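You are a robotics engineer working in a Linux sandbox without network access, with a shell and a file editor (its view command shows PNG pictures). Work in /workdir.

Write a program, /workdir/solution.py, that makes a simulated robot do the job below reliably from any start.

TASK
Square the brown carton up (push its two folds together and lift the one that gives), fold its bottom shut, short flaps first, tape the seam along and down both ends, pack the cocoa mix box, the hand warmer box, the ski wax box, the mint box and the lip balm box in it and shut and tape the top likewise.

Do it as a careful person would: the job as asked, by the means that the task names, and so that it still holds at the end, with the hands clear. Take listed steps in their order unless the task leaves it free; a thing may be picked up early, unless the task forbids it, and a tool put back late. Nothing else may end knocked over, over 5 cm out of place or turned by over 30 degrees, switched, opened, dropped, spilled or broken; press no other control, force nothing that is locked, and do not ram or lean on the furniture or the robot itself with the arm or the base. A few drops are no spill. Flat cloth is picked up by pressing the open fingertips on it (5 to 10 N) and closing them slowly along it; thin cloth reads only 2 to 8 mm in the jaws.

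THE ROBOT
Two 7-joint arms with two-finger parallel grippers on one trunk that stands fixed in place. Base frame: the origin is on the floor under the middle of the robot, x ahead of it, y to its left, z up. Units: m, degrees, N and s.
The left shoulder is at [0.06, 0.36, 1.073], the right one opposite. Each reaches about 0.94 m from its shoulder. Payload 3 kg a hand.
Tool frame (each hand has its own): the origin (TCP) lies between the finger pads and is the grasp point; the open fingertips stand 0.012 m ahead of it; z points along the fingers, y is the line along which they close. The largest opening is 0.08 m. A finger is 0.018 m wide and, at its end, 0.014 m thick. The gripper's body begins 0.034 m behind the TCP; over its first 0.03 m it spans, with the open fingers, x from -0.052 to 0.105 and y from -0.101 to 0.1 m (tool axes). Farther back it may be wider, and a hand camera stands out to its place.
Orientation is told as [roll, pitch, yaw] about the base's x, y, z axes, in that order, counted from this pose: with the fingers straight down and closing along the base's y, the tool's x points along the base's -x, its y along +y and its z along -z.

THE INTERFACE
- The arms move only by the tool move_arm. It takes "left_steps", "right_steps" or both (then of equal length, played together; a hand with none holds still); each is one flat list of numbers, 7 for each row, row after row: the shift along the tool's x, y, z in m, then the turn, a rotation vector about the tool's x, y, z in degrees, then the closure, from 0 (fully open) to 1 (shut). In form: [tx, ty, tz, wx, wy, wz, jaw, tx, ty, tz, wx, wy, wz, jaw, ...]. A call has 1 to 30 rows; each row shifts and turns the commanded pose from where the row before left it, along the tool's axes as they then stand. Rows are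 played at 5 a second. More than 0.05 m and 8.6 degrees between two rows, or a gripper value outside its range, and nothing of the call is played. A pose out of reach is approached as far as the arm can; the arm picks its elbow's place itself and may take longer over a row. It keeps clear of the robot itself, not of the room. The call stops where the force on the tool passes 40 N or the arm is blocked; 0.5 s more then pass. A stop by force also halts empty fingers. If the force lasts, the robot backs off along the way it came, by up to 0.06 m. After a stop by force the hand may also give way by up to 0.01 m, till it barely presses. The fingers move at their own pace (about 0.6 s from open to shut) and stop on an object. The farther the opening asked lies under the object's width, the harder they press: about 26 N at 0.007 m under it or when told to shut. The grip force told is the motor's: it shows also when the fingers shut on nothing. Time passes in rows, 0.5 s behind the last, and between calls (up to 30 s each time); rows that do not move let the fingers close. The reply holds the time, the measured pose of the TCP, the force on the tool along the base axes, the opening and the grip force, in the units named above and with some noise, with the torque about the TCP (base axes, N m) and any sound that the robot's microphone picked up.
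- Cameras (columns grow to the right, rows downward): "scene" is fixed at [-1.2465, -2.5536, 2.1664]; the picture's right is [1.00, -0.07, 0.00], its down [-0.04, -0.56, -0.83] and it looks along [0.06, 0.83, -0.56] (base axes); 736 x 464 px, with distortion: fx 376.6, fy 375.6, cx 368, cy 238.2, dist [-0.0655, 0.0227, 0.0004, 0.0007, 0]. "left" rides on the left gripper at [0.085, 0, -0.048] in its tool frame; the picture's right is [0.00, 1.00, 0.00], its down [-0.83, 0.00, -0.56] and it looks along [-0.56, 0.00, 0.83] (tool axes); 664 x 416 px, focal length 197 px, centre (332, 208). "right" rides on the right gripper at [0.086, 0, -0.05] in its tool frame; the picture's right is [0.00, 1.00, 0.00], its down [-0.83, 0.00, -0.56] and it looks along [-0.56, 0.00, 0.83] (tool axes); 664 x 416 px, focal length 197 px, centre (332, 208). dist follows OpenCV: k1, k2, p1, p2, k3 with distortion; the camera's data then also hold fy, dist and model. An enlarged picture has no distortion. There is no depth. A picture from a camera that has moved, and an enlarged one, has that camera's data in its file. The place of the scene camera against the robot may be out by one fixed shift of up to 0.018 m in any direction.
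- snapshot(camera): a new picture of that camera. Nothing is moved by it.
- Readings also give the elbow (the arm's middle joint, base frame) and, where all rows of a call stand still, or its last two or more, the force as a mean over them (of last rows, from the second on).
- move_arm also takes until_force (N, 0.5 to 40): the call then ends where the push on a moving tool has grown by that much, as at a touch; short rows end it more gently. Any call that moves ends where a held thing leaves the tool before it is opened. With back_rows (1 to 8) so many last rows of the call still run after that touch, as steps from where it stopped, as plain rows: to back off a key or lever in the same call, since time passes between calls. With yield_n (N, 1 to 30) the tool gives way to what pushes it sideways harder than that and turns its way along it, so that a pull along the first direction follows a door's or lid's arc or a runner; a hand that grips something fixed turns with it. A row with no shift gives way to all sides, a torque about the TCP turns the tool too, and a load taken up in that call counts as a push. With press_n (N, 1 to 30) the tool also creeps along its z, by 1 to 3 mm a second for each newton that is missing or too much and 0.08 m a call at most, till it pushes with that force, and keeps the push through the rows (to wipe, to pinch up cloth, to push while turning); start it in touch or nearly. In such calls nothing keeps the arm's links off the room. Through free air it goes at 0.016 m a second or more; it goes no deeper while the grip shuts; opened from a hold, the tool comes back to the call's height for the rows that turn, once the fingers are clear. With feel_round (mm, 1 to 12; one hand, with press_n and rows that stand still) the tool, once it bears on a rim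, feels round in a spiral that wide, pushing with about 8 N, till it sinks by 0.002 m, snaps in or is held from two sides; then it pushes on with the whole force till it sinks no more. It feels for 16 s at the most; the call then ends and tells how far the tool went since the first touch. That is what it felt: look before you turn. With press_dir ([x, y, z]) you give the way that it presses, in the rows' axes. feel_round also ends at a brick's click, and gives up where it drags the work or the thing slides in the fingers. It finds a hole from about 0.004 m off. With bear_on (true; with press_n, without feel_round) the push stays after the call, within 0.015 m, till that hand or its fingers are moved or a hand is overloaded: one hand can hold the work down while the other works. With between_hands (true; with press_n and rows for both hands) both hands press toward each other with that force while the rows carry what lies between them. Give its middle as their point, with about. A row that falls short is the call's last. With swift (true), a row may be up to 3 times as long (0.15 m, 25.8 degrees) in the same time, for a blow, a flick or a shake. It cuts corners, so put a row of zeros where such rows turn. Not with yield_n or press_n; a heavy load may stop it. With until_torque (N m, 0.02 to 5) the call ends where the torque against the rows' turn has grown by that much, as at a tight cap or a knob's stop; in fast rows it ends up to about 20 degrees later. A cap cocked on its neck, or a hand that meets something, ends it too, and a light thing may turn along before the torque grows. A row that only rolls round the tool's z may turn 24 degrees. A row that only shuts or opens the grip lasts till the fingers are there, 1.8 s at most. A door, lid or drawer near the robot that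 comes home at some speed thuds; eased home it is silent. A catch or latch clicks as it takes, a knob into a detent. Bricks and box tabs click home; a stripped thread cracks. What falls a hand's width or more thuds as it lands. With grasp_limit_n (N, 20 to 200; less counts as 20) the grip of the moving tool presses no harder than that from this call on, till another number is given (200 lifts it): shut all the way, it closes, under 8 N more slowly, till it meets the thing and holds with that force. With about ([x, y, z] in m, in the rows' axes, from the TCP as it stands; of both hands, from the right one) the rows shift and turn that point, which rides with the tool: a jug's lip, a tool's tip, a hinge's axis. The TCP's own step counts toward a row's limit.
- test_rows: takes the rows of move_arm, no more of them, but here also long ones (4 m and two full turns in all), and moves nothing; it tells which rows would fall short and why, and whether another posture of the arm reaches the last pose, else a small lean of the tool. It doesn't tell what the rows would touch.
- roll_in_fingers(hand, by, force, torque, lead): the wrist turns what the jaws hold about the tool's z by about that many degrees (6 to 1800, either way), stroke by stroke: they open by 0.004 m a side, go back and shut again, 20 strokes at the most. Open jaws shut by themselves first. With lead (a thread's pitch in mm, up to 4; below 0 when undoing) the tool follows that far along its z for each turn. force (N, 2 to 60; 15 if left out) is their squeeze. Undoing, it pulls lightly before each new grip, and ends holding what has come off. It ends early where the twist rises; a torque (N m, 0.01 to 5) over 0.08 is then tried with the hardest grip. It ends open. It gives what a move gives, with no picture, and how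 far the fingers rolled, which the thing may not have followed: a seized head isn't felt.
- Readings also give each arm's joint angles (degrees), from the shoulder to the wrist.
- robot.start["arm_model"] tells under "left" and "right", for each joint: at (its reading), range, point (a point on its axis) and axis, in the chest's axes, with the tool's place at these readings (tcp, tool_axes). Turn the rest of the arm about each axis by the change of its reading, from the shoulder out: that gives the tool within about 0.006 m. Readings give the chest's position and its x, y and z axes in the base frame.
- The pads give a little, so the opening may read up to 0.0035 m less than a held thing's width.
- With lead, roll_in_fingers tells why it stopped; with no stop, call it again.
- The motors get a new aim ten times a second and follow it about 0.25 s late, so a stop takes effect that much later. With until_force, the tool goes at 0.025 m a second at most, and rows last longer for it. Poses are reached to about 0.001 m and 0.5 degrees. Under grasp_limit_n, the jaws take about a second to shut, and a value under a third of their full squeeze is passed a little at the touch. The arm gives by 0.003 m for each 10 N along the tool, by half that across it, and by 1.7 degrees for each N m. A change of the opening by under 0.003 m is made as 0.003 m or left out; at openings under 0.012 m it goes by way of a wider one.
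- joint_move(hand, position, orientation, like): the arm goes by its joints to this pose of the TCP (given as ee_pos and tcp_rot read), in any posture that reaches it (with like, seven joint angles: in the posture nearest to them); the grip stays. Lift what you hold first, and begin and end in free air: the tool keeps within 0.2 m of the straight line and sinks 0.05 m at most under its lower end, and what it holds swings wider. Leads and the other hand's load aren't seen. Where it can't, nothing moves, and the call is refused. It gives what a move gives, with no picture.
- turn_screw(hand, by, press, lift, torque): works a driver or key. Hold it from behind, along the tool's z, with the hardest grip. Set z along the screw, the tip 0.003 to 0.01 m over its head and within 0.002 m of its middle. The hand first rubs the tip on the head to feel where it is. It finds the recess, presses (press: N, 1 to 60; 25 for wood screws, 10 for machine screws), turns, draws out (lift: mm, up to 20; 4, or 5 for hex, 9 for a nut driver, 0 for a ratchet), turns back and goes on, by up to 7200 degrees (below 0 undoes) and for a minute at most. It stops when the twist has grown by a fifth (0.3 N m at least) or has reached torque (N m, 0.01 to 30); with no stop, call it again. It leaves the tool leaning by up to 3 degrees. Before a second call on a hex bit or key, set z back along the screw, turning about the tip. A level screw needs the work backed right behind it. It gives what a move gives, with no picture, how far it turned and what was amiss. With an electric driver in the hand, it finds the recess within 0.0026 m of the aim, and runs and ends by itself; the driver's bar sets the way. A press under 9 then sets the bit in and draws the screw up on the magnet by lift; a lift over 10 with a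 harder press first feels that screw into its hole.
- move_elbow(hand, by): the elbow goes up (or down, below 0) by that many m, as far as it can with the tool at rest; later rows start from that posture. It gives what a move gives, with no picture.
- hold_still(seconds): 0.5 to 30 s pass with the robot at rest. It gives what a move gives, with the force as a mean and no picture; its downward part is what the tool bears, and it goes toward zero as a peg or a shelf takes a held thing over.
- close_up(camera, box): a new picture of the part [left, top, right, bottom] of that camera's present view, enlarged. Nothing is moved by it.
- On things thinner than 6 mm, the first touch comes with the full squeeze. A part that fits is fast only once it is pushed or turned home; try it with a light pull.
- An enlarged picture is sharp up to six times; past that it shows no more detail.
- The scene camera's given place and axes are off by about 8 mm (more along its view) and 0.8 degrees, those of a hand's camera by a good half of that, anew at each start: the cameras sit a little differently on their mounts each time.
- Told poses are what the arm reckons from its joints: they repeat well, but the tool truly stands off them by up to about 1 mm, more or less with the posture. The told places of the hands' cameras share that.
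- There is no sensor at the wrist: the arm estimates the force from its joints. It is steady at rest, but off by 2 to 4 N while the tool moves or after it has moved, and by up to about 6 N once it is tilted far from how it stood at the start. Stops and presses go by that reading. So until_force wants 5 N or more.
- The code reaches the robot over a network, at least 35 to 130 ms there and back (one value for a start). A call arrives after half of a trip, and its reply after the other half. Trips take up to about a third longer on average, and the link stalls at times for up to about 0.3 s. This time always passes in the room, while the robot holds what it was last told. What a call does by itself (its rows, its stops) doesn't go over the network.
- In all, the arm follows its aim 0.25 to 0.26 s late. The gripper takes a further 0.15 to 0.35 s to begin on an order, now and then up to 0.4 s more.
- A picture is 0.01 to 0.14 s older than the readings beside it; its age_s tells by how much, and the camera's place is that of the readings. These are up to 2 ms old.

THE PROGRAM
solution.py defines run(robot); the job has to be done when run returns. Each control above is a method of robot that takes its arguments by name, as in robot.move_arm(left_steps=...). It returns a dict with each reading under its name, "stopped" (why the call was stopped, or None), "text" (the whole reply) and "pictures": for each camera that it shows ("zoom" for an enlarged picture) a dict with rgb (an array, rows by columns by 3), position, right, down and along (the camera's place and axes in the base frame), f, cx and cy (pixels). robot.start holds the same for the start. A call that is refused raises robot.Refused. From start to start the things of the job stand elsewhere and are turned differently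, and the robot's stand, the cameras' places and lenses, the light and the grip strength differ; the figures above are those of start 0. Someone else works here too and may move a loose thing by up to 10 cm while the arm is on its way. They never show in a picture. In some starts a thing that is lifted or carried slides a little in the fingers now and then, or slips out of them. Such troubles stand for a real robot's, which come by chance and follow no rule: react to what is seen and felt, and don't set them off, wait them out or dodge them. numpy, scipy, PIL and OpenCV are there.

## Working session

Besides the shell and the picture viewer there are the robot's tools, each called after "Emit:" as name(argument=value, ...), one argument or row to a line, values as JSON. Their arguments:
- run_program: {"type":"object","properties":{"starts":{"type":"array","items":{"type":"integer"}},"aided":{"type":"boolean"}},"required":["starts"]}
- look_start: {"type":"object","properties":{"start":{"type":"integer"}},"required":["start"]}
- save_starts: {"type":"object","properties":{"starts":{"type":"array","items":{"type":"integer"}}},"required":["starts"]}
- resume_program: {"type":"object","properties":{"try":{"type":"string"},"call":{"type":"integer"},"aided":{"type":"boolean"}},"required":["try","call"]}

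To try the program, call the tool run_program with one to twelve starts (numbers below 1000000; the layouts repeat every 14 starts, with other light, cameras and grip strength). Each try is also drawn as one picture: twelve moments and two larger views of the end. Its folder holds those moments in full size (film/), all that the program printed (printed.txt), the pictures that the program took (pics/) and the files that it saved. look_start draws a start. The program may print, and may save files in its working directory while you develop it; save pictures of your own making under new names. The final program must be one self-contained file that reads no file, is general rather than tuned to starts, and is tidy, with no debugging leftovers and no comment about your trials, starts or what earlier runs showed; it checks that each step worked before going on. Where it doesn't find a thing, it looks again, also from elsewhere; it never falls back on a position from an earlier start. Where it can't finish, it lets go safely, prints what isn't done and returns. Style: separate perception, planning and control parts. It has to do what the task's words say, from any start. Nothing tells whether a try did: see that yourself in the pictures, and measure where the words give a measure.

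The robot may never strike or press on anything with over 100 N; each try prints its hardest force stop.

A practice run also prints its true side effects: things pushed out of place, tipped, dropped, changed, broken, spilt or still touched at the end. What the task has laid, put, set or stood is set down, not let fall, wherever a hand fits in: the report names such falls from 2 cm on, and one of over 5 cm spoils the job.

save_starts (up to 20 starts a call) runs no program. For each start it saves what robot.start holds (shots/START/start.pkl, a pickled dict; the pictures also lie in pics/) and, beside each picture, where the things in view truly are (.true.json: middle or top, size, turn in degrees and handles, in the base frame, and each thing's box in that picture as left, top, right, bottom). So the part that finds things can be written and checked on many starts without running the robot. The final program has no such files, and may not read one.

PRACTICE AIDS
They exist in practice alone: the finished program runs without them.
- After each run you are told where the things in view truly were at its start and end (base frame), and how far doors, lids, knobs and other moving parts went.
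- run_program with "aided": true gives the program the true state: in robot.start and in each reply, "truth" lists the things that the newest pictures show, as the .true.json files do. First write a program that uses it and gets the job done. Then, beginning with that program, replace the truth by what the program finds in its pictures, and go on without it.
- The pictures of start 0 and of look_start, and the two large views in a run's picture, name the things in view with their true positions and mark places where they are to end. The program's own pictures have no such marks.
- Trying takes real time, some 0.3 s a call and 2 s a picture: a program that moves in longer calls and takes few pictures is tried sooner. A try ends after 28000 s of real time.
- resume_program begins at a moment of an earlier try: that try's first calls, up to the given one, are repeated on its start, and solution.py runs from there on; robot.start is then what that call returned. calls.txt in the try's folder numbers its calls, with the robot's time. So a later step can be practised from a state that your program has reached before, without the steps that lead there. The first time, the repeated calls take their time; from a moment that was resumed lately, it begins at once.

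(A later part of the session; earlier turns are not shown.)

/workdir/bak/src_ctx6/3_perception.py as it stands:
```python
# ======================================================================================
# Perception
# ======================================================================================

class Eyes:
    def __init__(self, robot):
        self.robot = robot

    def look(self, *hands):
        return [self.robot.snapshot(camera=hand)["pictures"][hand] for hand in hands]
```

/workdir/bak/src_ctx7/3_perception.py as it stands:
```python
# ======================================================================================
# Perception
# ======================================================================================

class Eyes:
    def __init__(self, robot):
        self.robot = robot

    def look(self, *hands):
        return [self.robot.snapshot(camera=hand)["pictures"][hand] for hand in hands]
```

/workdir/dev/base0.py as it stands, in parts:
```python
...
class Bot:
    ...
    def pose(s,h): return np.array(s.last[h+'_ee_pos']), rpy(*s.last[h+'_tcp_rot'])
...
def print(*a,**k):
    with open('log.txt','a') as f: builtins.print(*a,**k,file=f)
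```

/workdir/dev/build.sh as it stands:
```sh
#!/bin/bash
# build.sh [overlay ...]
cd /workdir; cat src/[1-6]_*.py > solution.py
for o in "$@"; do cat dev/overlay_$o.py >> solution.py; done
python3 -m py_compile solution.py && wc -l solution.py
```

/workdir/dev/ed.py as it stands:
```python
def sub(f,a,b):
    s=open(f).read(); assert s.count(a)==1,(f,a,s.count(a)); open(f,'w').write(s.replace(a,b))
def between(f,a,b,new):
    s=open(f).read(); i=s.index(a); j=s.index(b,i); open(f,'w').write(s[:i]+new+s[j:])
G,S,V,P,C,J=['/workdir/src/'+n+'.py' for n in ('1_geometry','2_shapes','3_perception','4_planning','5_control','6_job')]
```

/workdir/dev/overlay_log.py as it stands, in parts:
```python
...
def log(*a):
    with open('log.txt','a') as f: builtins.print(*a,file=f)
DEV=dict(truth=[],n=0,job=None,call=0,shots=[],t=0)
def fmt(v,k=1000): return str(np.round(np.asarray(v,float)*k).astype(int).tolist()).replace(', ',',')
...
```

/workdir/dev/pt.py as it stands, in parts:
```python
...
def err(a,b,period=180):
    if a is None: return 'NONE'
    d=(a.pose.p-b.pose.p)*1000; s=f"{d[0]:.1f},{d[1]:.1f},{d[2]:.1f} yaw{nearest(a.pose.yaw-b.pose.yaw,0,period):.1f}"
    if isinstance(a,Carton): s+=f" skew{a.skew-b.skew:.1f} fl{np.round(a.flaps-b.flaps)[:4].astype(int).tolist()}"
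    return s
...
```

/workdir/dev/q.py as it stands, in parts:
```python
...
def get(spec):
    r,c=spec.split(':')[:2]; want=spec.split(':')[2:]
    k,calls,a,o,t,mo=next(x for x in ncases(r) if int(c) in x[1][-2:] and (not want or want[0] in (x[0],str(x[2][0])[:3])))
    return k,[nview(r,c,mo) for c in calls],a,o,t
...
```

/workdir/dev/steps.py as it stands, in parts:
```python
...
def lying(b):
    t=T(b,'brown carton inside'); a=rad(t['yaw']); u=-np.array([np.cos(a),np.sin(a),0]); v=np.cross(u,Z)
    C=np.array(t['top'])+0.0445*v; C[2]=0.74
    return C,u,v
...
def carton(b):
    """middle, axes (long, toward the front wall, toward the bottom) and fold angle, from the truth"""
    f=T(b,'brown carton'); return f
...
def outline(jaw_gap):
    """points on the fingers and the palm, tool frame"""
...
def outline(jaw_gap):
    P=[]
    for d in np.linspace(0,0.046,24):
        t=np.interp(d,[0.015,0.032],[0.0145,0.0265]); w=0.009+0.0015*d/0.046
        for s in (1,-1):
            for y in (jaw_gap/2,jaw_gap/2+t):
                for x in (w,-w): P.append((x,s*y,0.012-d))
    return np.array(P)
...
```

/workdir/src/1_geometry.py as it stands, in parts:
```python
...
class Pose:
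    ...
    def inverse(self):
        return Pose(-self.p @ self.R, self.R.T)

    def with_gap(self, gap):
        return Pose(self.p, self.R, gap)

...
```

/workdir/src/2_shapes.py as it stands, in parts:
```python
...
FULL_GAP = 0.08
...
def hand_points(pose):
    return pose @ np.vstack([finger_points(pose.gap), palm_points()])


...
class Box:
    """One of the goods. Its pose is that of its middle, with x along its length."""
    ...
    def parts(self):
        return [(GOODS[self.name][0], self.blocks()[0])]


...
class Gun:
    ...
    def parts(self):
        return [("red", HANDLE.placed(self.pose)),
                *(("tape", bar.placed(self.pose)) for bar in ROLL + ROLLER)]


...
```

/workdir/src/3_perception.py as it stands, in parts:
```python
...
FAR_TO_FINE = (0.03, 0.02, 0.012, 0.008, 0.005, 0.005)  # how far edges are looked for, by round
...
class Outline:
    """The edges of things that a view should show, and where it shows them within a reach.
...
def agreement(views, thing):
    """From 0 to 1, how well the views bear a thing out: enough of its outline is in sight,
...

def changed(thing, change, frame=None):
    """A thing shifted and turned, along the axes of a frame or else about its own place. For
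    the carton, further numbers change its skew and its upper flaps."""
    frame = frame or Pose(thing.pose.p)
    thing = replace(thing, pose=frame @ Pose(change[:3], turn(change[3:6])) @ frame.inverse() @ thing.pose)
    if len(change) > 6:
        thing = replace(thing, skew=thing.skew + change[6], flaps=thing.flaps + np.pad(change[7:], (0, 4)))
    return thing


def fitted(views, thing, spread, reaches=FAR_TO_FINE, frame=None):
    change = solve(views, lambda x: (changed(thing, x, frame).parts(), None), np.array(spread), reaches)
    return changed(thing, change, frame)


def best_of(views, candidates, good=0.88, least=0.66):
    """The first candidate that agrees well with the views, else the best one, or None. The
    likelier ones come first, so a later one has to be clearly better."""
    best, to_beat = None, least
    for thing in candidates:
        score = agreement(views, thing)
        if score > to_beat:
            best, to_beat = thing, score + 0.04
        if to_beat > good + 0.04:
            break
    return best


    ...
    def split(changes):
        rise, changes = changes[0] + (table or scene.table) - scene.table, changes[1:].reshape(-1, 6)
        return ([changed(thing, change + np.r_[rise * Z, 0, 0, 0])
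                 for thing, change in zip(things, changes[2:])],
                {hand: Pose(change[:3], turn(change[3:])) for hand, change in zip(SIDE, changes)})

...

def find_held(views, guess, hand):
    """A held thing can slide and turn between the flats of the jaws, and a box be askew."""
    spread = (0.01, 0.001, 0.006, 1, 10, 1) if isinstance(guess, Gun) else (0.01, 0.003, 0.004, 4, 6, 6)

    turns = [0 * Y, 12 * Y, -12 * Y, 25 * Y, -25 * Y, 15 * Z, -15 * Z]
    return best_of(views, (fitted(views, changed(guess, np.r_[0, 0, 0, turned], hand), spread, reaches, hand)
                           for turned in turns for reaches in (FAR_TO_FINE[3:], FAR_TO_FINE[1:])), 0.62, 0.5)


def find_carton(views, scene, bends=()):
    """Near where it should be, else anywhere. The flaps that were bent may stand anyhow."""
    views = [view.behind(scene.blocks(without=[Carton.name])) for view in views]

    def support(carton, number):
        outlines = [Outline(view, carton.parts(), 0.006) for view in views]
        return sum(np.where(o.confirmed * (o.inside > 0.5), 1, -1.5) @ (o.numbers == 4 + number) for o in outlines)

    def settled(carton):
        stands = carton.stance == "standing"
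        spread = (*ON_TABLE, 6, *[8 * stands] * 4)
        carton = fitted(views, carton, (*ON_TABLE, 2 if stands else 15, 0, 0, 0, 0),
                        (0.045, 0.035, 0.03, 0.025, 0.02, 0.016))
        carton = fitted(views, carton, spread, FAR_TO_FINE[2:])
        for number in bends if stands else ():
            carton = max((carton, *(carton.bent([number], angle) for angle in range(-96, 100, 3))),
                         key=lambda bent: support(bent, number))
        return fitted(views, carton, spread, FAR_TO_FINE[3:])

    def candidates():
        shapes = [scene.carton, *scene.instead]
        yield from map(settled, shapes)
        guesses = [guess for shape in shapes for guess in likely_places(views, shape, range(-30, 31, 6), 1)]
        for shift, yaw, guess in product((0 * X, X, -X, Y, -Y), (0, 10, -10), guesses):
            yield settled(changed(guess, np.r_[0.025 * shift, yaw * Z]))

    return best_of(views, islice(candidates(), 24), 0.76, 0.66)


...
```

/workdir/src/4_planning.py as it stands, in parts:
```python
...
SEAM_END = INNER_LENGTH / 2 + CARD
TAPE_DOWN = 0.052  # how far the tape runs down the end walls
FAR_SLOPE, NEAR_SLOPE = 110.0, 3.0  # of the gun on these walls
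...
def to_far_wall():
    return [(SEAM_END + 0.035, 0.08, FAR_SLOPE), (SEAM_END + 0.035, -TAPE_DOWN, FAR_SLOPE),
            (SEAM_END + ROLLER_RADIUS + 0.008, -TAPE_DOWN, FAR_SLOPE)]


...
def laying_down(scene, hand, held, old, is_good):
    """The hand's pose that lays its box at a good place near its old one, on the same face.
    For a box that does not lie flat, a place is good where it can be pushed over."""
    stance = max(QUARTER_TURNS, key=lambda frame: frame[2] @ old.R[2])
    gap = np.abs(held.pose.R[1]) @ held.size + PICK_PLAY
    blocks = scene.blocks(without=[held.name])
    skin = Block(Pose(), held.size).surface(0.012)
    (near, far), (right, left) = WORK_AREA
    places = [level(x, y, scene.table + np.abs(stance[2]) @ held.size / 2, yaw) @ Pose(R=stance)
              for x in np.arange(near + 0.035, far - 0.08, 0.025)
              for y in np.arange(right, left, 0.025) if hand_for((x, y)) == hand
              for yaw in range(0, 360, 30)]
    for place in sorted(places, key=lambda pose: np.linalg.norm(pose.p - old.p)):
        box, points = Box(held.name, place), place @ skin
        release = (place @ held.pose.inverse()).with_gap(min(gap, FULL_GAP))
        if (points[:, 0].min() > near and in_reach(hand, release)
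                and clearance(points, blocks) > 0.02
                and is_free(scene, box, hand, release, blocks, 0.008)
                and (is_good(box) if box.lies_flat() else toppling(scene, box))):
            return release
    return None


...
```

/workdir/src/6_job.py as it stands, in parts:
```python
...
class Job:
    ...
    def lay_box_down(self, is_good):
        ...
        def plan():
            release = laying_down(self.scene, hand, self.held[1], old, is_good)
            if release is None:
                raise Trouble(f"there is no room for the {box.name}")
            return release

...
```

```bash
cd /workdir && python3 - <<'E'
import sys; sys.path.insert(0,'dev')
from ed import *
sub(V,'''def best_of(views, candidates, good=0.88, least=0.66):''','''def best_of(views, candidates, good=0.88, least=0.66, rating=agreement):''')
sub(V,'''        score = agreement(views, thing)
''','''        score = rating(views, thing)
''')
sub(V,'''def changed(thing, change, frame=None):''','''def close_agreement(views, thing):
    """The share of a thing's outline that lies right on an edge of its colour. Seen from
    near by and against the room, edges alone prove little."""
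    outlines = [Outline(view, thing.parts(), 0.002) for view in views]
    borne_out = np.concatenate([outline.confirmed * (outline.inside > 0.3) for outline in outlines])
    return borne_out.sum() / (len(borne_out) + 1)


def changed(thing, change, frame=None):''')
between(V,'def find_held(','def find_carton(','''def find_held(views, guess, hand):
    """A held thing can slide and turn between the flats of the jaws, and a box be askew."""
    is_box = isinstance(guess, Box)
    spread = (0.01, 0.003, 0.004, 4, 6, 6) if is_box else (0.01, 0.001, 0.006, 1, 10, 1)
    turns = [0 * Y, *[15 * Z, -15 * Z] * is_box, 12 * Y, -12 * Y, 25 * Y, -25 * Y]
    guesses = (changed(guess, np.r_[0, 0, 0, turned], hand) for turned in turns)
    fits = (fitted(views, turned, spread, FAR_TO_FINE[first:], hand)
            for turned in guesses for first in (3, 1))
    return best_of(views, fits, 0.52, 0.25, close_agreement)


''')
sub(P,'''    return [(SEAM_END + 0.035, 0.08, FAR_SLOPE), (SEAM_END + 0.035, -TAPE_DOWN, FAR_SLOPE),''','''    return [(SEAM_END + 0.03, 0.04, 95), (SEAM_END + 0.03, -TAPE_DOWN, FAR_SLOPE),''')
sub(P,'''    for place in sorted(places, key=lambda pose: np.linalg.norm(pose.p - old.p)):
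        box, points = Box(held.name, place), place @ skin
        release = (place @ held.pose.inverse()).with_gap(min(gap, FULL_GAP))
''','''    grip = held.pose.inverse().with_gap(min(gap, FULL_GAP))
    rise = max(scene.table + 0.003 - hand_points(places[0] @ grip)[:, 2].min(), 0)
    for place in sorted(places, key=lambda pose: np.linalg.norm(pose.p - old.p)):
        box, points, release = Box(held.name, place), place @ skin, place @ grip + rise * Z
''')
sub(J,'''            release = laying_down(self.scene, hand, self.held[1], old, is_good)
''','''            release = (laying_down(self.scene, hand, self.held[1], old, is_good)
                       or laying_down(self.scene, hand, self.held[1], old, lambda box: True))
''')
E
sed -n '/^def between/,$p' dev/ed.py; grep -n "def find_carton" src/3_perception.py; sed -i "s/^DEV=dict(truth=\[\],/DEV=dict(q=1,truth=[],/" dev/overlay_log.py; cd dev; python3 - <<'E'
from q import *
for s in '60_3:132 60_3:168 60_3:238 60_1:34 60_3:26 60_3:39'.split():
    k,V,a,o,t=get(s); f=find_held(V,*a); print(s,err(f,t),close_agreement(V,f))
E
```

```text
def between(f,a,b,new):
    s=open(f).read(); i=s.index(a); j=s.index(b,i); open(f,'w').write(s[:i]+new+s[j:])
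G,S,V,P,C,J=['/workdir/src/'+n+'.py' for n in ('1_geometry','2_shapes','3_perception','4_planning','5_control','6_job')]
368:def find_carton(views, scene, bends=()):
60_3:132 -0.4,1.0,0.4 yaw-1.0 0.581151832460733
60_3:168 -0.1,2.4,1.2 yaw-1.0 0.6580310880829016
60_3:238 0.2,-0.3,0.4 yaw-0.7 0.565
60_1:34 -2.0,-1.6,-0.4 yaw-5.6 0.5084745762711864
60_3:26 0.5,2.6,-0.6 yaw0.0 0.9230769230769231
60_3:39 -0.3,2.5,-1.8 yaw0.0 0.6122448979591837
```

```bash
cd /workdir && dev/build.sh log check && python3 dev/mock.py | tail -2; cat > dev/sum.sh <<'E'
#!/bin/bash
# digest of runs: sum.sh 061
for d in /workdir/runs/$1_*/; do echo "## $d"; grep "TROUBLE\|OFF\|NOTFOUND\|MOVED\|out of reach\|^END\|stopped in\|thud\|Error" $d/log.txt | grep -v "as much as was asked" | grep -v "see box \[11, 12\]" | grep -v "see carton.*lying.*MOVED 0.0[01]. [0-3] *$" | sed 's/approached as far as the arm can//; s/(1 is at the shoulder)//' | cut -c1-${2:-210}; done
E
chmod +x dev/sum.sh
```

```text
2117 solution.py
END call 366 t 0.0 real 19 cpu 20
mock done
```

Emit:
run_program(
  starts=[3,1,9,2],
  aided=true,
)

```text
start 3: the program ran to its end; ended at 659 s after 298 calls; force stops 0; side effects: none; picture: runs/061_start3/film.png
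truly, at the start (base frame, m): brown carton middle [0.679, 0.067, 0.742], turned -81.0 degrees; cocoa mix box middle [0.898, 0.119, 0.758], turned 177.0 degrees; brown carton inside top [0.635, 0.06, 0.818], turned -81.0 degrees; hand warmer box middle [0.858, 0.254, 0.758], turned 3.0 degrees; ski wax box middle [0.712, 0.27, 0.754], turned 112.0 degrees; mint box middle [0.772, -0.265, 0.752], turned 131.0 degrees; lip balm box middle [0.588, -0.274, 0.751], turned -33.0 degrees; brown carton back bottom flap middle [0.615, -0.095, 0.751], turned to 0.0 degrees (shut 90.0, open 0.0); brown carton back wall middle [0.703, -0.081, 0.751], turned to 178.0 degrees (shut 90.0, open 0.0); brown carton left bottom flap middle [0.59, 0.088, 0.748], turned to 0.0 degrees (shut 90.0, open 0.0); brown carton left wall middle [0.673, 0.102, 0.748], turned to 2.0 degrees (shut 90.0, open 0.0); brown carton front bottom flap middle [0.591, 0.053, 0.742], turned to 0.0 degrees (shut 90.0, open 0.0); brown carton back top flap middle [0.791, -0.066, 0.751], turned to 0.0 degrees (shut 90.0, open 0.0); red tape gun middle [0.743, -0.401, 0.769], turned 2.0 degrees; brown carton left top flap middle [0.757, 0.116, 0.748], turned to 0.0 degrees (shut 90.0, open 0.0); brown carton front top flap middle [0.767, 0.082, 0.742], turned to 0.0 degrees (shut 90.0, open 0.0)
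truly, at the end (base frame, m): brown carton middle [0.692, 0.011, 0.866], turned 168.0 degrees; cocoa mix box middle [0.898, 0.119, 0.758], turned 177.0 degrees; brown carton inside top [0.676, -0.064, 0.911], turned 168.0 degrees; hand warmer box middle [0.858, 0.254, 0.758], turned 3.0 degrees; ski wax box middle [0.712, 0.27, 0.754], turned 112.0 degrees; mint box middle [0.665, -0.503, 0.752], turned -120.0 degrees; lip balm box middle [0.64, -0.302, 0.751], turned 90.0 degrees; brown carton front bottom flap middle [0.684, -0.026, 0.917], turned to 90.3 degrees (shut 90.0, open 0.0); brown carton right bottom flap middle [0.604, -0.048, 0.913], turned to 90.0 degrees (shut 90.0, open 0.0); brown carton right wall middle [0.567, -0.041, 0.866], turned to 89.9 degrees (shut 90.0, open 0.0); brown carton back bottom flap middle [0.668, -0.102, 0.917], turned to 90.3 degrees (shut 90.0, open 0.0); brown carton front top flap middle [0.692, 0.011, 0.778], turned to 1.2 degrees (shut 90.0, open 0.0); brown carton back wall middle [0.66, -0.139, 0.866], turned to 90.1 degrees (shut 90.0, open 0.0); brown carton right top flap middle [0.567, -0.04, 0.782], turned to 0.0 degrees (shut 90.0, open 0.0); red tape gun middle [0.753, -0.398, 0.769], turned 4.0 degrees; brown carton back top flap middle [0.66, -0.139, 0.778], turned to 0.3 degrees (shut 90.0, open 0.0)
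truly, parts that move: brown carton back bottom flap turns from 90 (shut) to 0 (open) degrees: 0 at the start, -123.3 to 90.3 on the way, 90.3 at the end; brown carton back wall turns from 90 (shut) to 0 (open) degrees: 178 at the start, 45 to 178 on the way, 90.1 at the end; brown carton left bottom flap turns from 90 (shut) to 0 (open) degrees: 0 at the start, 0 to 102.6 on the way, 90 at the end; brown carton left wall turns from 90 (shut) to 0 (open) degrees: 2 at the start, 2 to 135 on the way, 89.9 at the end; brown carton front bottom flap turns from 90 (shut) to 0 (open) degrees: 0 at the start, -121.1 to 90.5 on the way, 90.3 at the end; brown carton back top flap turns from 90 (shut) to 0 (open) degrees: 0 at the start, -2.6 to 3.4 on the way, 0.3 at the end; brown carton left top flap turns from 90 (shut) to 0 (open) degrees: 0 at the start, 0 to 0 on the way, 0 at the end; brown carton front top flap turns from 90 (shut) to 0 (open) degrees: 0 at the start, -0.6 to 1.4 on the way, 1.2 at the end
Trying to tape the bottom: the tape was not heard to go on all the way.
Trying to tape the bottom: the right arm cannot reach a pose.
Trying to tape the bottom: the right arm cannot reach a pose.
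Trying to tape the bottom: the right arm cannot reach a pose.
Not done: tape the bottom; put the tape gun back from the bottom; tip the carton on its end; stand the carton upright; make room for packing; spread the long top flaps; pack the cocoa mix box; pack the hand warmer box; pack the ski wax box; pack the mint box; pack the lip balm box; fold the short top flaps; fold the long top flaps; tape the top; put the tape gun back from the top.

start 1: the program ran to its end; ended at 791 s after 326 calls; force stops 2, the hardest at 40 N; side effects: none; picture: runs/061_start1/film.png
truly, at the start (base frame, m): cocoa mix box middle [0.849, 0.264, 0.758], turned -6.0 degrees; brown carton inside top [0.669, -0.079, 0.818], turned -101.0 degrees; hand warmer box middle [0.692, 0.3, 0.758], turned -97.0 degrees; ski wax box middle [0.732, 0.169, 0.754], turned -167.0 degrees; mint box middle [0.666, -0.411, 0.752], turned -19.0 degrees; lip balm box middle [0.867, -0.255, 0.751], turned 98.0 degrees; brown carton back bottom flap middle [0.597, -0.218, 0.751], turned to 0.0 degrees (shut 90.0, open 0.0); brown carton back wall middle [0.685, -0.234, 0.751], turned to 178.0 degrees (shut 90.0, open 0.0); brown carton back top flap middle [0.772, -0.251, 0.751], turned to 0.0 degrees (shut 90.0, open 0.0); brown carton front bottom flap middle [0.625, -0.07, 0.742], turned to 0.0 degrees (shut 90.0, open 0.0); brown carton left bottom flap middle [0.636, -0.037, 0.748], turned to 0.0 degrees (shut 90.0, open 0.0); brown carton left wall middle [0.719, -0.052, 0.748], turned to 2.0 degrees (shut 90.0, open 0.0); brown carton front top flap middle [0.8, -0.103, 0.742], turned to 0.0 degrees (shut 90.0, open 0.0); brown carton left top flap middle [0.803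, -0.068, 0.748], turned to 0.0 degrees (shut 90.0, open 0.0); red tape gun middle [0.8, -0.545, 0.769], turned 3.0 degrees
truly, at the end (base frame, m): brown carton middle [0.683, 0.021, 0.866], turned 176.0 degrees; cocoa mix box middle [0.849, 0.264, 0.758], turned -6.0 degrees; brown carton inside top [0.677, -0.056, 0.911], turned 176.0 degrees; hand warmer box middle [0.692, 0.3, 0.758], turned -97.0 degrees; ski wax box middle [0.74, 0.172, 0.754], turned 60.0 degrees; mint box middle [0.657, -0.454, 0.752], turned 1.0 degrees; lip balm box middle [0.835, -0.389, 0.751], turned 57.0 degrees; brown carton back bottom flap middle [0.671, -0.094, 0.917], turned to 90.2 degrees (shut 90.0, open 0.0); brown carton front bottom flap middle [0.68, -0.017, 0.917], turned to 90.2 degrees (shut 90.0, open 0.0); brown carton right bottom flap middle [0.602, -0.051, 0.913], turned to 89.9 degrees (shut 90.0, open 0.0); brown carton back wall middle [0.668, -0.132, 0.866], turned to 91.6 degrees (shut 90.0, open 0.0); brown carton right wall middle [0.564, -0.047, 0.866], turned to 88.4 degrees (shut 90.0, open 0.0); brown carton front top flap middle [0.683, 0.021, 0.778], turned to -1.0 degrees (shut 90.0, open 0.0); brown carton back top flap middle [0.668, -0.132, 0.778], turned to 0.9 degrees (shut 90.0, open 0.0); brown carton right top flap middle [0.564, -0.047, 0.782], turned to 0.0 degrees (shut 90.0, open 0.0); red tape gun middle [0.775, -0.44, 0.777], turned -45.0 degrees
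truly, parts that move: brown carton back bottom flap turns from 90 (shut) to 0 (open) degrees: 0 at the start, -125.9 to 90.3 on the way, 90.2 at the end; brown carton back wall turns from 90 (shut) to 0 (open) degrees: 178 at the start, 45 to 178 on the way, 91.6 at the end; brown carton back top flap turns from 90 (shut) to 0 (open) degrees: 0 at the start, -2.3 to 2.9 on the way, 0.9 at the end; brown carton front bottom flap turns from 90 (shut) to 0 (open) degrees: 0 at the start, -122.7 to 90.4 on the way, 90.2 at the end; brown carton left bottom flap turns from 90 (shut) to 0 (open) degrees: 0 at the start, 0 to 102.7 on the way, 89.9 at the end; brown carton left wall turns from 90 (shut) to 0 (open) degrees: 2 at the start, 2 to 135 on the way, 88.4 at the end; brown carton front top flap turns from 90 (shut) to 0 (open) degrees: 0 at the start, -1.5 to 1.2 on the way, -1 at the end; brown carton left top flap turns from 90 (shut) to 0 (open) degrees: 0 at the start, 0 to 0 on the way, 0 at the end
Trying to tape the bottom: stopped in row 1 (right hand): the force on the tool passed its limit at 40 N (the readings are from after the stop); the commanded pose is now the measured one.
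Trying to tape the bottom: the tape was not heard to go on all the way.
Trying to tape the bottom: the tape was not heard to go on all the way.
Trying to tape the bottom: stopped in row 1 (right hand): the force on the tool passed its limit at 40 N (the readings are from after the stop); the commanded pose is now the measured one.
Not done: tape the bottom; put the tape gun back from the bottom; tip the carton on its end; stand the carton upright; make room for packing; spread the long top flaps; pack the cocoa mix box; pack the hand warmer box; pack the ski wax box; pack the mint box; pack the lip balm box; fold the short top flaps; fold the long top flaps; tape the top; put the tape gun back from the top.

start 9: the program ran to its end; ended at 821 s after 322 calls; force stops 0; side effects: cocoa mix box was let fall 3 cm into its place; picture: runs/061_start9/film.png
truly, at the start (base frame, m): cocoa mix box middle [0.899, 0.164, 0.758], turned 90.0 degrees; brown carton inside top [0.672, 0.02, 0.818], turned -93.0 degrees; hand warmer box middle [0.608, 0.223, 0.758], turned -82.0 degrees; ski wax box middle [0.784, 0.203, 0.754], turned -53.0 degrees; mint box middle [0.71, -0.298, 0.752], turned 3.0 degrees; lip balm box middle [0.838, -0.31, 0.751], turned 138.0 degrees; brown carton back bottom flap middle [0.62, -0.128, 0.751], turned to 0.0 degrees (shut 90.0, open 0.0); brown carton back wall middle [0.709, -0.133, 0.751], turned to 178.0 degrees (shut 90.0, open 0.0); brown carton left bottom flap middle [0.634, 0.057, 0.748], turned to 0.0 degrees (shut 90.0, open 0.0); brown carton front bottom flap middle [0.628, 0.022, 0.742], turned to 0.0 degrees (shut 90.0, open 0.0); brown carton back top flap middle [0.797, -0.137, 0.751], turned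 to 0.0 degrees (shut 90.0, open 0.0); brown carton left wall middle [0.719, 0.052, 0.748], turned to 2.0 degrees (shut 90.0, open 0.0); red tape gun middle [0.716, -0.469, 0.769], turned 11.0 degrees; brown carton left top flap middle [0.803, 0.048, 0.748], turned to 0.0 degrees (shut 90.0, open 0.0); brown carton front top flap middle [0.805, 0.012, 0.742], turned to 0.0 degrees (shut 90.0, open 0.0)
truly, at the end (base frame, m): brown carton middle [0.679, 0.013, 0.866], turned 172.0 degrees; cocoa mix box middle [0.848, 0.303, 0.758], turned 76.0 degrees; brown carton inside top [0.669, -0.063, 0.911], turned 172.0 degrees; hand warmer box middle [0.608, 0.223, 0.758], turned -82.0 degrees; ski wax box middle [0.789, 0.199, 0.754], turned 0.0 degrees; mint box middle [0.664, -0.351, 0.752], turned 0.0 degrees; lip balm box middle [0.838, -0.31, 0.751], turned 138.0 degrees; brown carton front bottom flap middle [0.674, -0.025, 0.917], turned to 90.2 degrees (shut 90.0, open 0.0); brown carton right bottom flap middle [0.595, -0.054, 0.913], turned to 89.9 degrees (shut 90.0, open 0.0); brown carton back bottom flap middle [0.661, -0.101, 0.917], turned to 90.2 degrees (shut 90.0, open 0.0); brown carton right wall middle [0.557, -0.048, 0.866], turned to 89.1 degrees (shut 90.0, open 0.0); brown carton front top flap middle [0.679, 0.013, 0.778], turned to -1.0 degrees (shut 90.0, open 0.0); brown carton back wall middle [0.656, -0.139, 0.866], turned to 90.9 degrees (shut 90.0, open 0.0); brown carton right top flap middle [0.557, -0.048, 0.782], turned to 0.0 degrees (shut 90.0, open 0.0); red tape gun middle [0.727, -0.462, 0.769], turned 14.0 degrees; brown carton back top flap middle [0.656, -0.139, 0.778], turned to 0.6 degrees (shut 90.0, open 0.0)
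truly, parts that move: brown carton back bottom flap turns from 90 (shut) to 0 (open) degrees: 0 at the start, -126.1 to 90.3 on the way, 90.2 at the end; brown carton back wall turns from 90 (shut) to 0 (open) degrees: 178 at the start, 45 to 178 on the way, 90.9 at the end; brown carton left bottom flap turns from 90 (shut) to 0 (open) degrees: 0 at the start, 0 to 102.3 on the way, 89.9 at the end; brown carton front bottom flap turns from 90 (shut) to 0 (open) degrees: 0 at the start, -118.8 to 90.4 on the way, 90.2 at the end; brown carton back top flap turns from 90 (shut) to 0 (open) degrees: 0 at the start, -1.5 to 3 on the way, 0.6 at the end; brown carton left wall turns from 90 (shut) to 0 (open) degrees: 2 at the start, 2 to 135 on the way, 89.1 at the end; brown carton left top flap turns from 90 (shut) to 0 (open) degrees: 0 at the start, 0 to 0 on the way, 0 at the end; brown carton front top flap turns from 90 (shut) to 0 (open) degrees: 0 at the start, -1.7 to 1.2 on the way, -1 at the end
Trying to make room for the carton: stopped in row 5 (left hand): the held thing left the tool; the commanded pose is now the measured one.
Trying to tape the bottom: the tape was not heard to go on all the way.
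Trying to tape the bottom: the right arm cannot reach a pose.
Trying to tape the bottom: the right arm cannot reach a pose.
Trying to tape the bottom: the right arm cannot reach a pose.
Not done: tape the bottom; put the tape gun back from the bottom; tip the carton on its end; stand the carton upright; make room for packing; spread the long top flaps; pack the cocoa mix box; pack the hand warmer box; pack the ski wax box; pack the mint box; pack the lip balm box; fold the short top flaps; fold the long top flaps; tape the top; put the tape gun back from the top.

start 2: the program ran to its end; ended at 774 s after 298 calls; force stops 1, the hardest at 40 N; side effects: none; picture: runs/061_start2/film.png
truly, at the start (base frame, m): cocoa mix box middle [0.808, 0.173, 0.758], turned 16.0 degrees; brown carton inside top [0.694, 0.0, 0.818], turned -94.0 degrees; hand warmer box middle [0.797, 0.358, 0.758], turned 83.0 degrees; ski wax box middle [0.679, 0.274, 0.754], turned 168.0 degrees; mint box middle [0.651, -0.325, 0.752], turned 24.0 degrees; lip balm box middle [0.774, -0.324, 0.751], turned 139.0 degrees; brown carton back bottom flap middle [0.64, -0.147, 0.751], turned to 0.0 degrees (shut 90.0, open 0.0); brown carton back wall middle [0.729, -0.153, 0.751], turned to 178.0 degrees (shut 90.0, open 0.0); brown carton left bottom flap middle [0.656, 0.038, 0.748], turned to 0.0 degrees (shut 90.0, open 0.0); brown carton front bottom flap middle [0.65, 0.003, 0.742], turned to 0.0 degrees (shut 90.0, open 0.0); brown carton back top flap middle [0.818, -0.158, 0.751], turned to 0.0 degrees (shut 90.0, open 0.0); brown carton left wall middle [0.741, 0.032, 0.748], turned to 2.0 degrees (shut 90.0, open 0.0); red tape gun middle [0.834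, -0.473, 0.769], turned -12.0 degrees
truly, at the end (base frame, m): brown carton middle [0.679, 0.01, 0.866], turned 174.0 degrees; cocoa mix box middle [0.817, 0.174, 0.758], turned -30.0 degrees; brown carton inside top [0.672, -0.066, 0.911], turned 174.0 degrees; hand warmer box middle [0.797, 0.358, 0.758], turned 83.0 degrees; ski wax box middle [0.679, 0.274, 0.754], turned 168.0 degrees; mint box middle [0.64, -0.325, 0.752], turned 180.0 degrees; lip balm box middle [0.767, -0.35, 0.751], turned -180.0 degrees; brown carton back wall middle [0.659, -0.142, 0.866], turned to 92.0 degrees (shut 90.0, open 0.0); brown carton back bottom flap middle [0.663, -0.104, 0.917], turned to 90.2 degrees (shut 90.0, open 0.0); brown carton front bottom flap middle [0.676, -0.028, 0.917], turned to 90.2 degrees (shut 90.0, open 0.0); brown carton right bottom flap middle [0.596, -0.06, 0.913], turned to 89.9 degrees (shut 90.0, open 0.0); brown carton right wall middle [0.558, -0.055, 0.866], turned to 88.0 degrees (shut 90.0, open 0.0); brown carton back top flap middle [0.659, -0.141, 0.778], turned to 1.8 degrees (shut 90.0, open 0.0); brown carton front top flap middle [0.679, 0.011, 0.778], turned to -0.9 degrees (shut 90.0, open 0.0); red tape gun middle [0.849, -0.48, 0.769], turned 11.0 degrees; brown carton left wall middle [0.781, -0.077, 0.866], turned to 88.0 degrees (shut 90.0, open 0.0)
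truly, parts that move: brown carton back bottom flap turns from 90 (shut) to 0 (open) degrees: 0 at the start, -125.3 to 90.3 on the way, 90.2 at the end; brown carton back wall turns from 90 (shut) to 0 (open) degrees: 178 at the start, 45 to 178 on the way, 92 at the end; brown carton left bottom flap turns from 90 (shut) to 0 (open) degrees: 0 at the start, 0 to 100.4 on the way, 89.9 at the end; brown carton front bottom flap turns from 90 (shut) to 0 (open) degrees: 0 at the start, -118.7 to 90.4 on the way, 90.2 at the end; brown carton back top flap turns from 90 (shut) to 0 (open) degrees: 0 at the start, -2.1 to 3.9 on the way, 1.8 at the end; brown carton left wall turns from 90 (shut) to 0 (open) degrees: 2 at the start, 2 to 135 on the way, 88 at the end; brown carton left top flap turns from 90 (shut) to 0 (open) degrees: 0 at the start, 0 to 0 on the way, 0 at the end; brown carton front top flap turns from 90 (shut) to 0 (open) degrees: 0 at the start, -1.8 to 1.4 on the way, -0.9 at the end
Trying to tape the bottom: the tape does not hold the flaps.
Trying to tape the bottom: the right arm cannot reach a pose.
Trying to tape the bottom: the right arm cannot reach a pose.
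Trying to tape the bottom: stopped in row 1 (right hand): the force on the tool passed its limit at 40 N (the readings are from after the stop); the commanded pose is now the measured one.
Not done: tape the bottom; put the tape gun back from the bottom; tip the carton on its end; stand the carton upright; make room for packing; spread the long top flaps; pack the cocoa mix box; pack the hand warmer box; pack the ski wax box; pack the mint box; pack the lip balm box; fold the short top flaps; fold the long top flaps; tape the top; put the tape gun back from the top.
```

```bash
cd /workdir; dev/sum.sh 061
```

```text
## /workdir/runs/061_start1/
   see held [33]: lip balm box[621,-478,786] yaw-7.7 tilt1 ag0.83 moved[7,-2,-5][-1,1,-8] OFF[-1,4,-4]0 fl0  
   see carton [81, 82]: lying[693,-186,740] yaw-10.9 skew-10.2 [0,0,0,0,0,0,0,0] ag0.76 MOVED 0.008 0 4s 
   see carton [134, 135]: standing[656,-62,740] yaw-15.0 skew-3.0 [41,40,68,64,0,0,0,0] ag0.76 OFF[0,0,0]-1 fl24 37s 
  150 t381.8 take_gun>grip r[776,-562,758]F[0,-1,1]w22 q[-11,56,-5,85,17,29,-31] bB86 fB86 [678,12,866]165/90 stops so far: 1, the hardest at 40 N stopped in row 1 (right hand): the force on the tool passed its
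TROUBLE tape the bottom stopped in row 1 (right hand): the force on the tool passed its limit at 40 N (the readings are from after the stop); the commanded pose is now the measured one
  155 t392.3 search>travel l[611,118,1090]F[0,0,0]w80 q[17,9,4,104,13,68,8] r[566,-219,1092]F[0,0,0]w80 q[10,-5,2,122,14,64,13] bB39 fB40 l wall88 lB88 rB88 [678,12,866]165/90 heard: thud stops so far: 1, the h
   see gun [158, 159]: tape gun[799,-652,769] yaw-49.8 tilt0 ag0.77 MOVED 0.159 53  
   see gun [169]: tape gun[799,-650,769] yaw-50.1 tilt0 ag0.76 OFF[3,-1,-7]-0 fl0  
TROUBLE tape the bottom the tape was not heard to go on all the way
   see gun [222]: tape gun[807,-649,769] yaw-49.1 tilt0 ag0.81 MOVED 0.008 1 OFF[2,-1,-7]-0 fl0  
   see carton [237, 238]: None 4s NOTFOUND 
   see gun [240]: tape gun[806,-649,769] yaw-49.3 tilt0 ag0.83 OFF[2,-1,-7]-0 fl0  
   see held [251]: tape gun[800,-96,958] yaw173.7 tilt90 ag0.81 moved[1,-1,10][0,0,0] OFF[2,0,9]4 fl0  
  252 t616.7 tape_far_wall>guide r[887,-97,1026]F[2,2,-3]w22 q[1,76,22,26,58,70,103]  [681,16,866]169/90 right hand out of reach, : row 11 (row 11: the arm is stretched; short by 0.01 m and 1.0 degrees) stops s
TROUBLE tape the bottom the tape was not heard to go on all the way
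   see gun [295]: tape gun[816,-654,769] yaw-48.6 tilt0 ag0.81 MOVED 0.011 1 OFF[2,-2,-6]-1 fl0  
   see carton [297, 298]: standing[674,-55,740] yaw-4.5 skew-1.2 [87,88,83,83,0,0,0,0] ag0.77 MOVED 0.013 7  
   see box [299, 300]: lip balm box[816,-399,751] yaw50.3 tilt0 ag0.97 OFF[-3,1,0]-5 fl0  
   see gun [312]: tape gun[816,-654,769] yaw-48.8 tilt0 ag0.80 OFF[1,-2,-6]-1 fl0  
  317 t750.1 take_gun>grip r[730,-507,772]F[-2,-1,2]w22 q[-2,46,-10,100,-1,24,41]  [683,21,866]176/90 stops so far: 2, the hardest at 40 N stopped in row 1 (right hand): the force on the tool passed its limit a
TROUBLE tape the bottom stopped in row 1 (right hand): the force on the tool passed its limit at 40 N (the readings are from after the stop); the commanded pose is now the measured one
   see gun [325, 326]: tape gun[838,-577,769] yaw-45.3 tilt0 ag0.78 MOVED 0.080 3  
   see box [325, 326]: lip balm box[834,-387,751] yaw52.8 tilt0 ag0.95 MOVED 0.022 2 OFF[-1,2,0]-4 fl0  
END call 326 t 760.1 real 1090 cpu 196
## /workdir/runs/061_start2/
   see carton [130, 131]: standing[654,-64,740] yaw-15.9 skew-1.8 [43,40,60,67,0,0,0,0] ag0.72 OFF[0,0,0]-0 fl30 32s 
   see carton [183]: standing[669,-64,740] yaw-6.3 skew-0.7 [47,48,90,85,0,0,0,0] ag0.79 MOVED 0.016 9 OFF[-1,0,0]-0 fl44  
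TROUBLE tape the bottom the tape does not hold the flaps
   see carton [192, 193]: standing[670,-63,740] yaw-6.2 skew-1.8 [86,83,84,85,0,0,0,0] ag0.75 MOVED 0.017 9 45s 
   see box [194, 195]: lip balm box[766,-346,751] yaw-176.1 tilt0 ag0.85 OFF[-1,4,0]4 fl0  
  219 t524.6 tape_far_wall>guide r[873,-74,1090]F[0,0,-5]w22 q[1,72,27,27,54,73,96] bT4 [679,8,866]174/90 right hand out of reach, : row 5 (row 5: the arm is stretched; short by 0.009 m and 1.0 degrees)
TROUBLE tape the bottom the right arm cannot reach a pose
  256 t618.8 tape_far_wall>guide r[872,-76,1089]F[1,1,-6]w22 q[2,73,24,24,57,74,97] bT4 [679,8,866]174/90 right hand out of reach, : row 5 (row 5: the arm is stretched; short by 0.009 m and 1.0 degrees)
TROUBLE tape the bottom the right arm cannot reach a pose
   see box [269, 270]: lip balm box[766,-345,751] yaw-177.0 tilt0 ag0.80 OFF[-1,5,0]3 fl0  
  286 t701.3 take_gun>grip r[818,-486,758]F[1,0,1]w22 q[-8,59,-1,78,2,30,0]  [679,10,866]174/90 stops so far: 1, the hardest at 40 N stopped in row 1 (right hand): the force on the tool passed its limit at 40 N
TROUBLE tape the bottom stopped in row 1 (right hand): the force on the tool passed its limit at 40 N (the readings are from after the stop); the commanded pose is now the measured one
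  291 t711.4 search>travel l[623,112,1090]F[0,3,-2]w80 q[1,12,21,101,9,69,11] r[579,-224,1091]F[1,-1,-1]w80 q[2,-3,8,119,14,64,12] l wall88 [679,10,866]174/90 heard: thud stops so far: 1, the hardest at 40 N
   see carton [292, 293]: None 56s NOTFOUND 
   see gun [297, 298]: tape gun[998,-502,769] yaw10.8 tilt0 ag0.94 MOVED 0.053 21  
END call 298 t 743.7 real 1163 cpu 353
## /workdir/runs/061_start3/
   see box [32]: lip balm box[639,-300,751] yaw146.8 tilt0 ag0.97 MOVED 0.057 1  
   see carton [112, 113]: standing[673,-67,740] yaw-14.8 skew0.6 [40,40,64,67,0,0,0,0] ag0.73 MOVED 0.010 0 OFF[1,0,0]-0 fl23 33s 
  135 t342.6 tape_far_wall>guide r[900,-115,1025]F[1,2,-4]w22 q[-1,78,28,24,54,68,103]  [692,8,866]165/90 right hand out of reach, : row 11 (row 11: the arm is stretched; short by 0.007 m and 1.0 degrees)
TROUBLE tape the bottom the tape was not heard to go on all the way
   see held [207]: tape gun[817,-100,960] yaw-175.8 tilt89 ag0.71 moved[-1,-2,5][0,-2,-1] OFF[1,1,0]-4 fl0  
  208 t491.1 tape_far_wall>guide r[895,-102,1049]F[0,3,-3]w22 q[-1,77,32,24,48,68,102]  [693,10,866]168/90 right hand out of reach, : row 9 (row 9: the arm is stretched; short by 0.011 m and 1.0 degrees)
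TROUBLE tape the bottom the right arm cannot reach a pose
   see held [244]: tape gun[816,-99,959] yaw-178.6 tilt89 ag0.74 moved[-1,-2,5][0,-1,-1] OFF[1,1,0]-6 fl0  
  245 t560.2 tape_far_wall>guide r[892,-99,1056]F[2,2,-4]w22 q[1,76,22,23,58,70,101]  [693,9,866]168/90 right hand out of reach, : row 8 (row 8: the arm is stretched; short by 0.007 m and 1.0 degrees)
TROUBLE tape the bottom the right arm cannot reach a pose
   see held [281]: tape gun[817,-101,961] yaw-178.6 tilt89 ag0.72 moved[-1,-2,5][0,-2,0] OFF[1,1,0]-5 fl0  
  282 t629.1 tape_far_wall>guide r[896,-104,1050]F[1,1,-5]w22 q[1,76,24,24,57,69,102]  [693,11,866]168/90 right hand out of reach, : row 9 (row 9: the arm is stretched; short by 0.012 m and 1.0 degrees)
TROUBLE tape the bottom the right arm cannot reach a pose
END call 298 t 659.1 real 879 cpu 68
## /workdir/runs/061_start9/
  33 t68.3 take_box>take_hold l[847,305,821]F[1,0,-2]w47 q[6,66,8,54,-42,66,-74]  stopped in row 5 (left hand): the held thing left the tool; the commanded pose is now the measured one
TROUBLE make room for the carton stopped in row 5 (left hand): the held thing left the tool; the commanded pose is now the measured one
   see carton [138, 139]: standing[653,-65,739] yaw-15.4 skew-1.9 [42,39,65,67,0,0,0,0] ag0.75 OFF[0,0,0]-0 fl22 37s 
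   see held [160]: tape gun[790,-105,960] yaw175.9 tilt89 ag0.79 moved[-1,-2,4][0,-1,-1] OFF[1,2,-1]-4 fl0  
TROUBLE tape the bottom the tape was not heard to go on all the way
   see carton [204, 205]: standing[666,-63,739] yaw-8.0 skew-0.7 [89,86,84,82,0,0,0,0] ag0.72 MOVED 0.013 7 49s 
  232 t600.3 tape_far_wall>guide r[883,-88,1046]F[2,-2,1]w22 q[1,76,25,25,56,71,99]  [678,12,866]172/90 right hand out of reach, : row 9 (row 9: the arm is stretched; short by 0.012 m and 2.0 degrees)
TROUBLE tape the bottom the right arm cannot reach a pose
   see held [268]: tape gun[806,-88,961] yaw-174.3 tilt89 ag0.79 moved[-2,-2,5][0,-2,-1] OFF[1,4,0]-8 fl0  
  269 t666.1 tape_far_wall>guide r[881,-84,1058]F[4,-3,1]w22 q[2,76,24,23,56,72,100]  [678,12,866]172/90 right hand out of reach, : row 8 (row 8: the arm is stretched; short by 0.01 m and 1.0 degrees)
TROUBLE tape the bottom the right arm cannot reach a pose
  306 t762.2 tape_far_wall>guide r[881,-84,1057]F[2,-2,1]w22 q[2,75,20,24,60,72,99]  [679,12,866]172/90 right hand out of reach, : row 8 (row 8: the arm is stretched; short by 0.011 m and 1.0 degrees)
TROUBLE tape the bottom the right arm cannot reach a pose
END call 322 t 820.6 real 1157 cpu 287
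```

```bash
cd /workdir && awk '/== tape the bottom/{n++} n==1' runs/061_start2/log.txt | sed 's/ q\[[-0-9,]*\]//g' | cut -c1-150 | head -62
```

```text
== tape the bottom (call 131, t 293.9)
  132 t326.2 park>travel r[560,-400,1080]F[0,2,-1]w80 bB39 fB42 l wall88 lB88 rB88 [677,10,866]164/90
  133 t328.6 approach>travel l[582,-44,1034]F[3,2,0]w80 bB39 fB42 l wall88 lB88 rB88 [677,10,866]164/90
   see there [134]: True  
  135 t329.5 approach_carton>approach l[582,-44,1034]F[2,3,0]w80 bB39 fB42 l wall88 lB88 rB88 [677,10,866]164/90
  136 t334.2 attempt>tape l[581,-44,934]F[2,2,17]w56  [677,10,866]164/90
  137 t336.0 tape>travel r[562,-283,1090]F[0,-1,-2]w80  [677,10,866]164/90
   see carton [138, 139]: standing[653,-63,740] yaw-14.9 skew-2.6 [90,88,90,84,0,0,0,0] ag0.91  
  140 t339.8 approach>travel r[792,-482,842]F[1,0,2]w48  [677,10,866]164/90
   see gun [141]: tape gun[964,-552,769] yaw-11.7 tilt0 ag0.83  
  142 t340.6 take_gun>approach r[794,-483,842]F[1,1,0]w48  [677,10,866]164/90
  143 t344.0 tape>take_gun r[793,-482,766]F[0,0,0]w29  [677,10,866]164/90
  144 t345.9 tape>take_gun r[806,-485,767]F[-2,1,0]w29  [677,10,866]164/90
  145 t349.1 tape>take_gun r[806,-485,758]F[-3,2,8]w28  [677,10,866]164/90
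  146 t350.2 take_gun>grip r[807,-486,758]F[0,-1,5]w22  [677,10,866]164/90
  147 t351.3 is_holding>wait   [677,10,866]164/90
  148 t352.8 take_gun>take_hold r[806,-485,803]F[-2,2,-6]w22  [677,10,866]164/90
  149 t353.6 attempt>tape l[581,-45,934]F[3,3,15]w56 bT2 [676,9,866]164/90
  150 t358.2 tape>travel r[720,-326,1180]F[0,0,-6]w22 bT2 [676,9,866]164/90
  151 t360.5 tape_far_wall>guide r[841,-100,1124]F[0,0,-5]w22 bT2 [676,9,866]164/90
   see held [152]: tape gun[790,-103,959] yaw179.3 tilt89 ag0.69 moved[-2,-2,4][0,-1,-1]  
  153 t363.6 tape_far_wall>guide r[871,-108,1013]F[1,0,-6]w22 bT2 l wall88 [676,9,866]164/90
  154 t364.9 press_roller>press r[869,-107,1014]F[-2,2,-4]w22 bT2 l wall88 [676,9,866]164/90
  155 t366.3 press_roller>press r[867,-106,1013]F[-1,0,-7]w22 bT2 l wall88 [676,9,866]164/90
  156 t367.6 press_roller>press r[865,-106,1014]F[1,0,-6]w22 bT2 l wall88 [676,9,866]164/90
  157 t369.0 press_roller>press r[863,-106,1014]F[0,0,-6]w22 bT2 l wall88 [676,9,866]164/90
  158 t370.3 press_roller>press r[862,-105,1014]F[3,0,-6]w22 bT2 l wall88 [676,9,866]164/90
  159 t371.7 press_roller>press r[860,-106,1013]F[4,-2,-7]w22 bT2 l wall88 [676,9,866]164/90
  160 t372.8 tape_far_wall>guide r[860,-106,1020]F[4,-2,-7]w22 bT2 l wall88 [676,9,866]164/90 heard: rip
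  161 t375.1 tape_far_wall>guide r[858,-105,1062]F[4,-3,-8]w22 bT2 [675,9,867]164/90 heard: rip
  162 t380.3 tape_seam>guide r[775,-82,1107]F[0,-1,-6]w22 bT2 [676,9,866]164/90 heard: rip
  163 t381.6 press_roller>press r[775,-82,1104]F[-1,0,-6]w22 bT2 [676,9,866]164/90
  164 t383.0 press_roller>press r[775,-82,1103]F[0,0,-4]w22 bT2 [676,9,866]164/90
  165 t384.3 press_roller>press r[775,-82,1103]F[0,0,0]w22 bT2 [676,9,866]164/90
  166 t385.7 press_roller>press r[775,-82,1103]F[0,0,4]w22 bT2 [676,9,866]164/90
  167 t390.2 tape_seam>guide r[666,-53,1103]F[0,0,6]w22 bT2 [676,9,866]164/90 heard: rip, rip, rip
  168 t392.0 tape>tape_seam l[571,-42,977]F[3,2,0]w56 l wall88 [676,10,866]164/90
  169 t395.8 tape>tape_seam l[670,0,954]F[1,0,1]w0 l wall88 [676,10,866]164/90
  170 t397.4 tape>tape_seam l[670,-1,935]F[2,0,4]w0 l wall88 [676,10,866]164/90
  171 t403.9 tape_seam>guide r[474,-1,1080]F[0,-1,1]w22 l wall88 [676,10,866]164/90 heard: rip, rip, rip, rip
  172 t409.9 tape_seam>guide r[367,28,948]F[-2,0,-6]w22 l wall88 [676,10,866]166/90
  173 t411.2 press_roller>press r[369,27,949]F[-1,0,-6]w22 l wall88 [676,10,866]166/90
  174 t412.5 press_roller>press r[370,26,950]F[-1,0,-6]w22 l wall88 [676,10,866]166/90
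  175 t413.9 press_roller>press r[373,26,949]F[0,0,-6]w22 l wall88 [676,10,866]166/90
  176 t415.2 press_roller>press r[374,26,949]F[-4,1,-7]w22 l wall88 [676,10,866]166/90
  177 t416.6 press_roller>press r[375,25,949]F[-6,0,-7]w22 l wall88 [677,10,866]166/90 heard: rip
  178 t419.2 tape_near_wall>guide r[378,24,905]F[-7,3,-4]w22 l wall88 [678,10,866]168/90 heard: rip
  179 t423.2 tape_near_wall>guide r[429,10,1019]F[0,2,-6]w22 l wall88 [680,11,866]174/90
  180 t428.9 tape_near_wall>guide r[718,-326,1178]F[0,2,-6]w22 l wall88 [680,11,866]174/90 heard: snap
  181 t430.9 attempt>tape l[678,28,1019]F[1,-2,-3]w0 l wall88 [680,12,866]174/90
  182 t433.2 tape>travel l[606,114,1090]F[2,0,-3]w80 l wall88 [680,12,866]174/90
   see carton [183]: standing[669,-64,740] yaw-6.3 skew-0.7 [47,48,90,85,0,0,0,0] ag0.79 MOVED 0.016 9 OFF[-1,0,0]-0 fl44  
TROUBLE tape the bottom the tape does not hold the flaps
== recover (call 183)
  184 t435.1 is_holding>wait  l wall88 [680,12,866]174/90
  185 t439.9 return_gun>travel r[805,-486,807]F[0,0,-5]w22 l wall88 [680,12,866]174/90
  186 t441.5 recover>return_gun r[804,-486,772]F[0,0,-4]w22 l wall88 [680,12,866]174/90
  187 t444.2 recover>return_gun r[805,-486,757]F[1,0,-2]w22 l wall88 [680,12,866]174/90 stopped in row 11 (right hand): the force on the tool changed 
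  188 t445.4 let_go>grip r[805,-486,758]F[2,1,1]w48 l wall88 [680,12,866]174/90
  189 t447.3 return_gun>let_go r[805,-485,838]F[1,1,0]w48 l wall88 [680,12,866]174/90
   see gun [190]: tape gun[969,-552,769] yaw-11.6 tilt0 ag0.80  
  191 t451.0 search>travel l[605,115,1090]F[1,1,-1]w80 r[561,-223,1090]F[1,0,-1]w80 l wall88 [680,12,866]174/90
```

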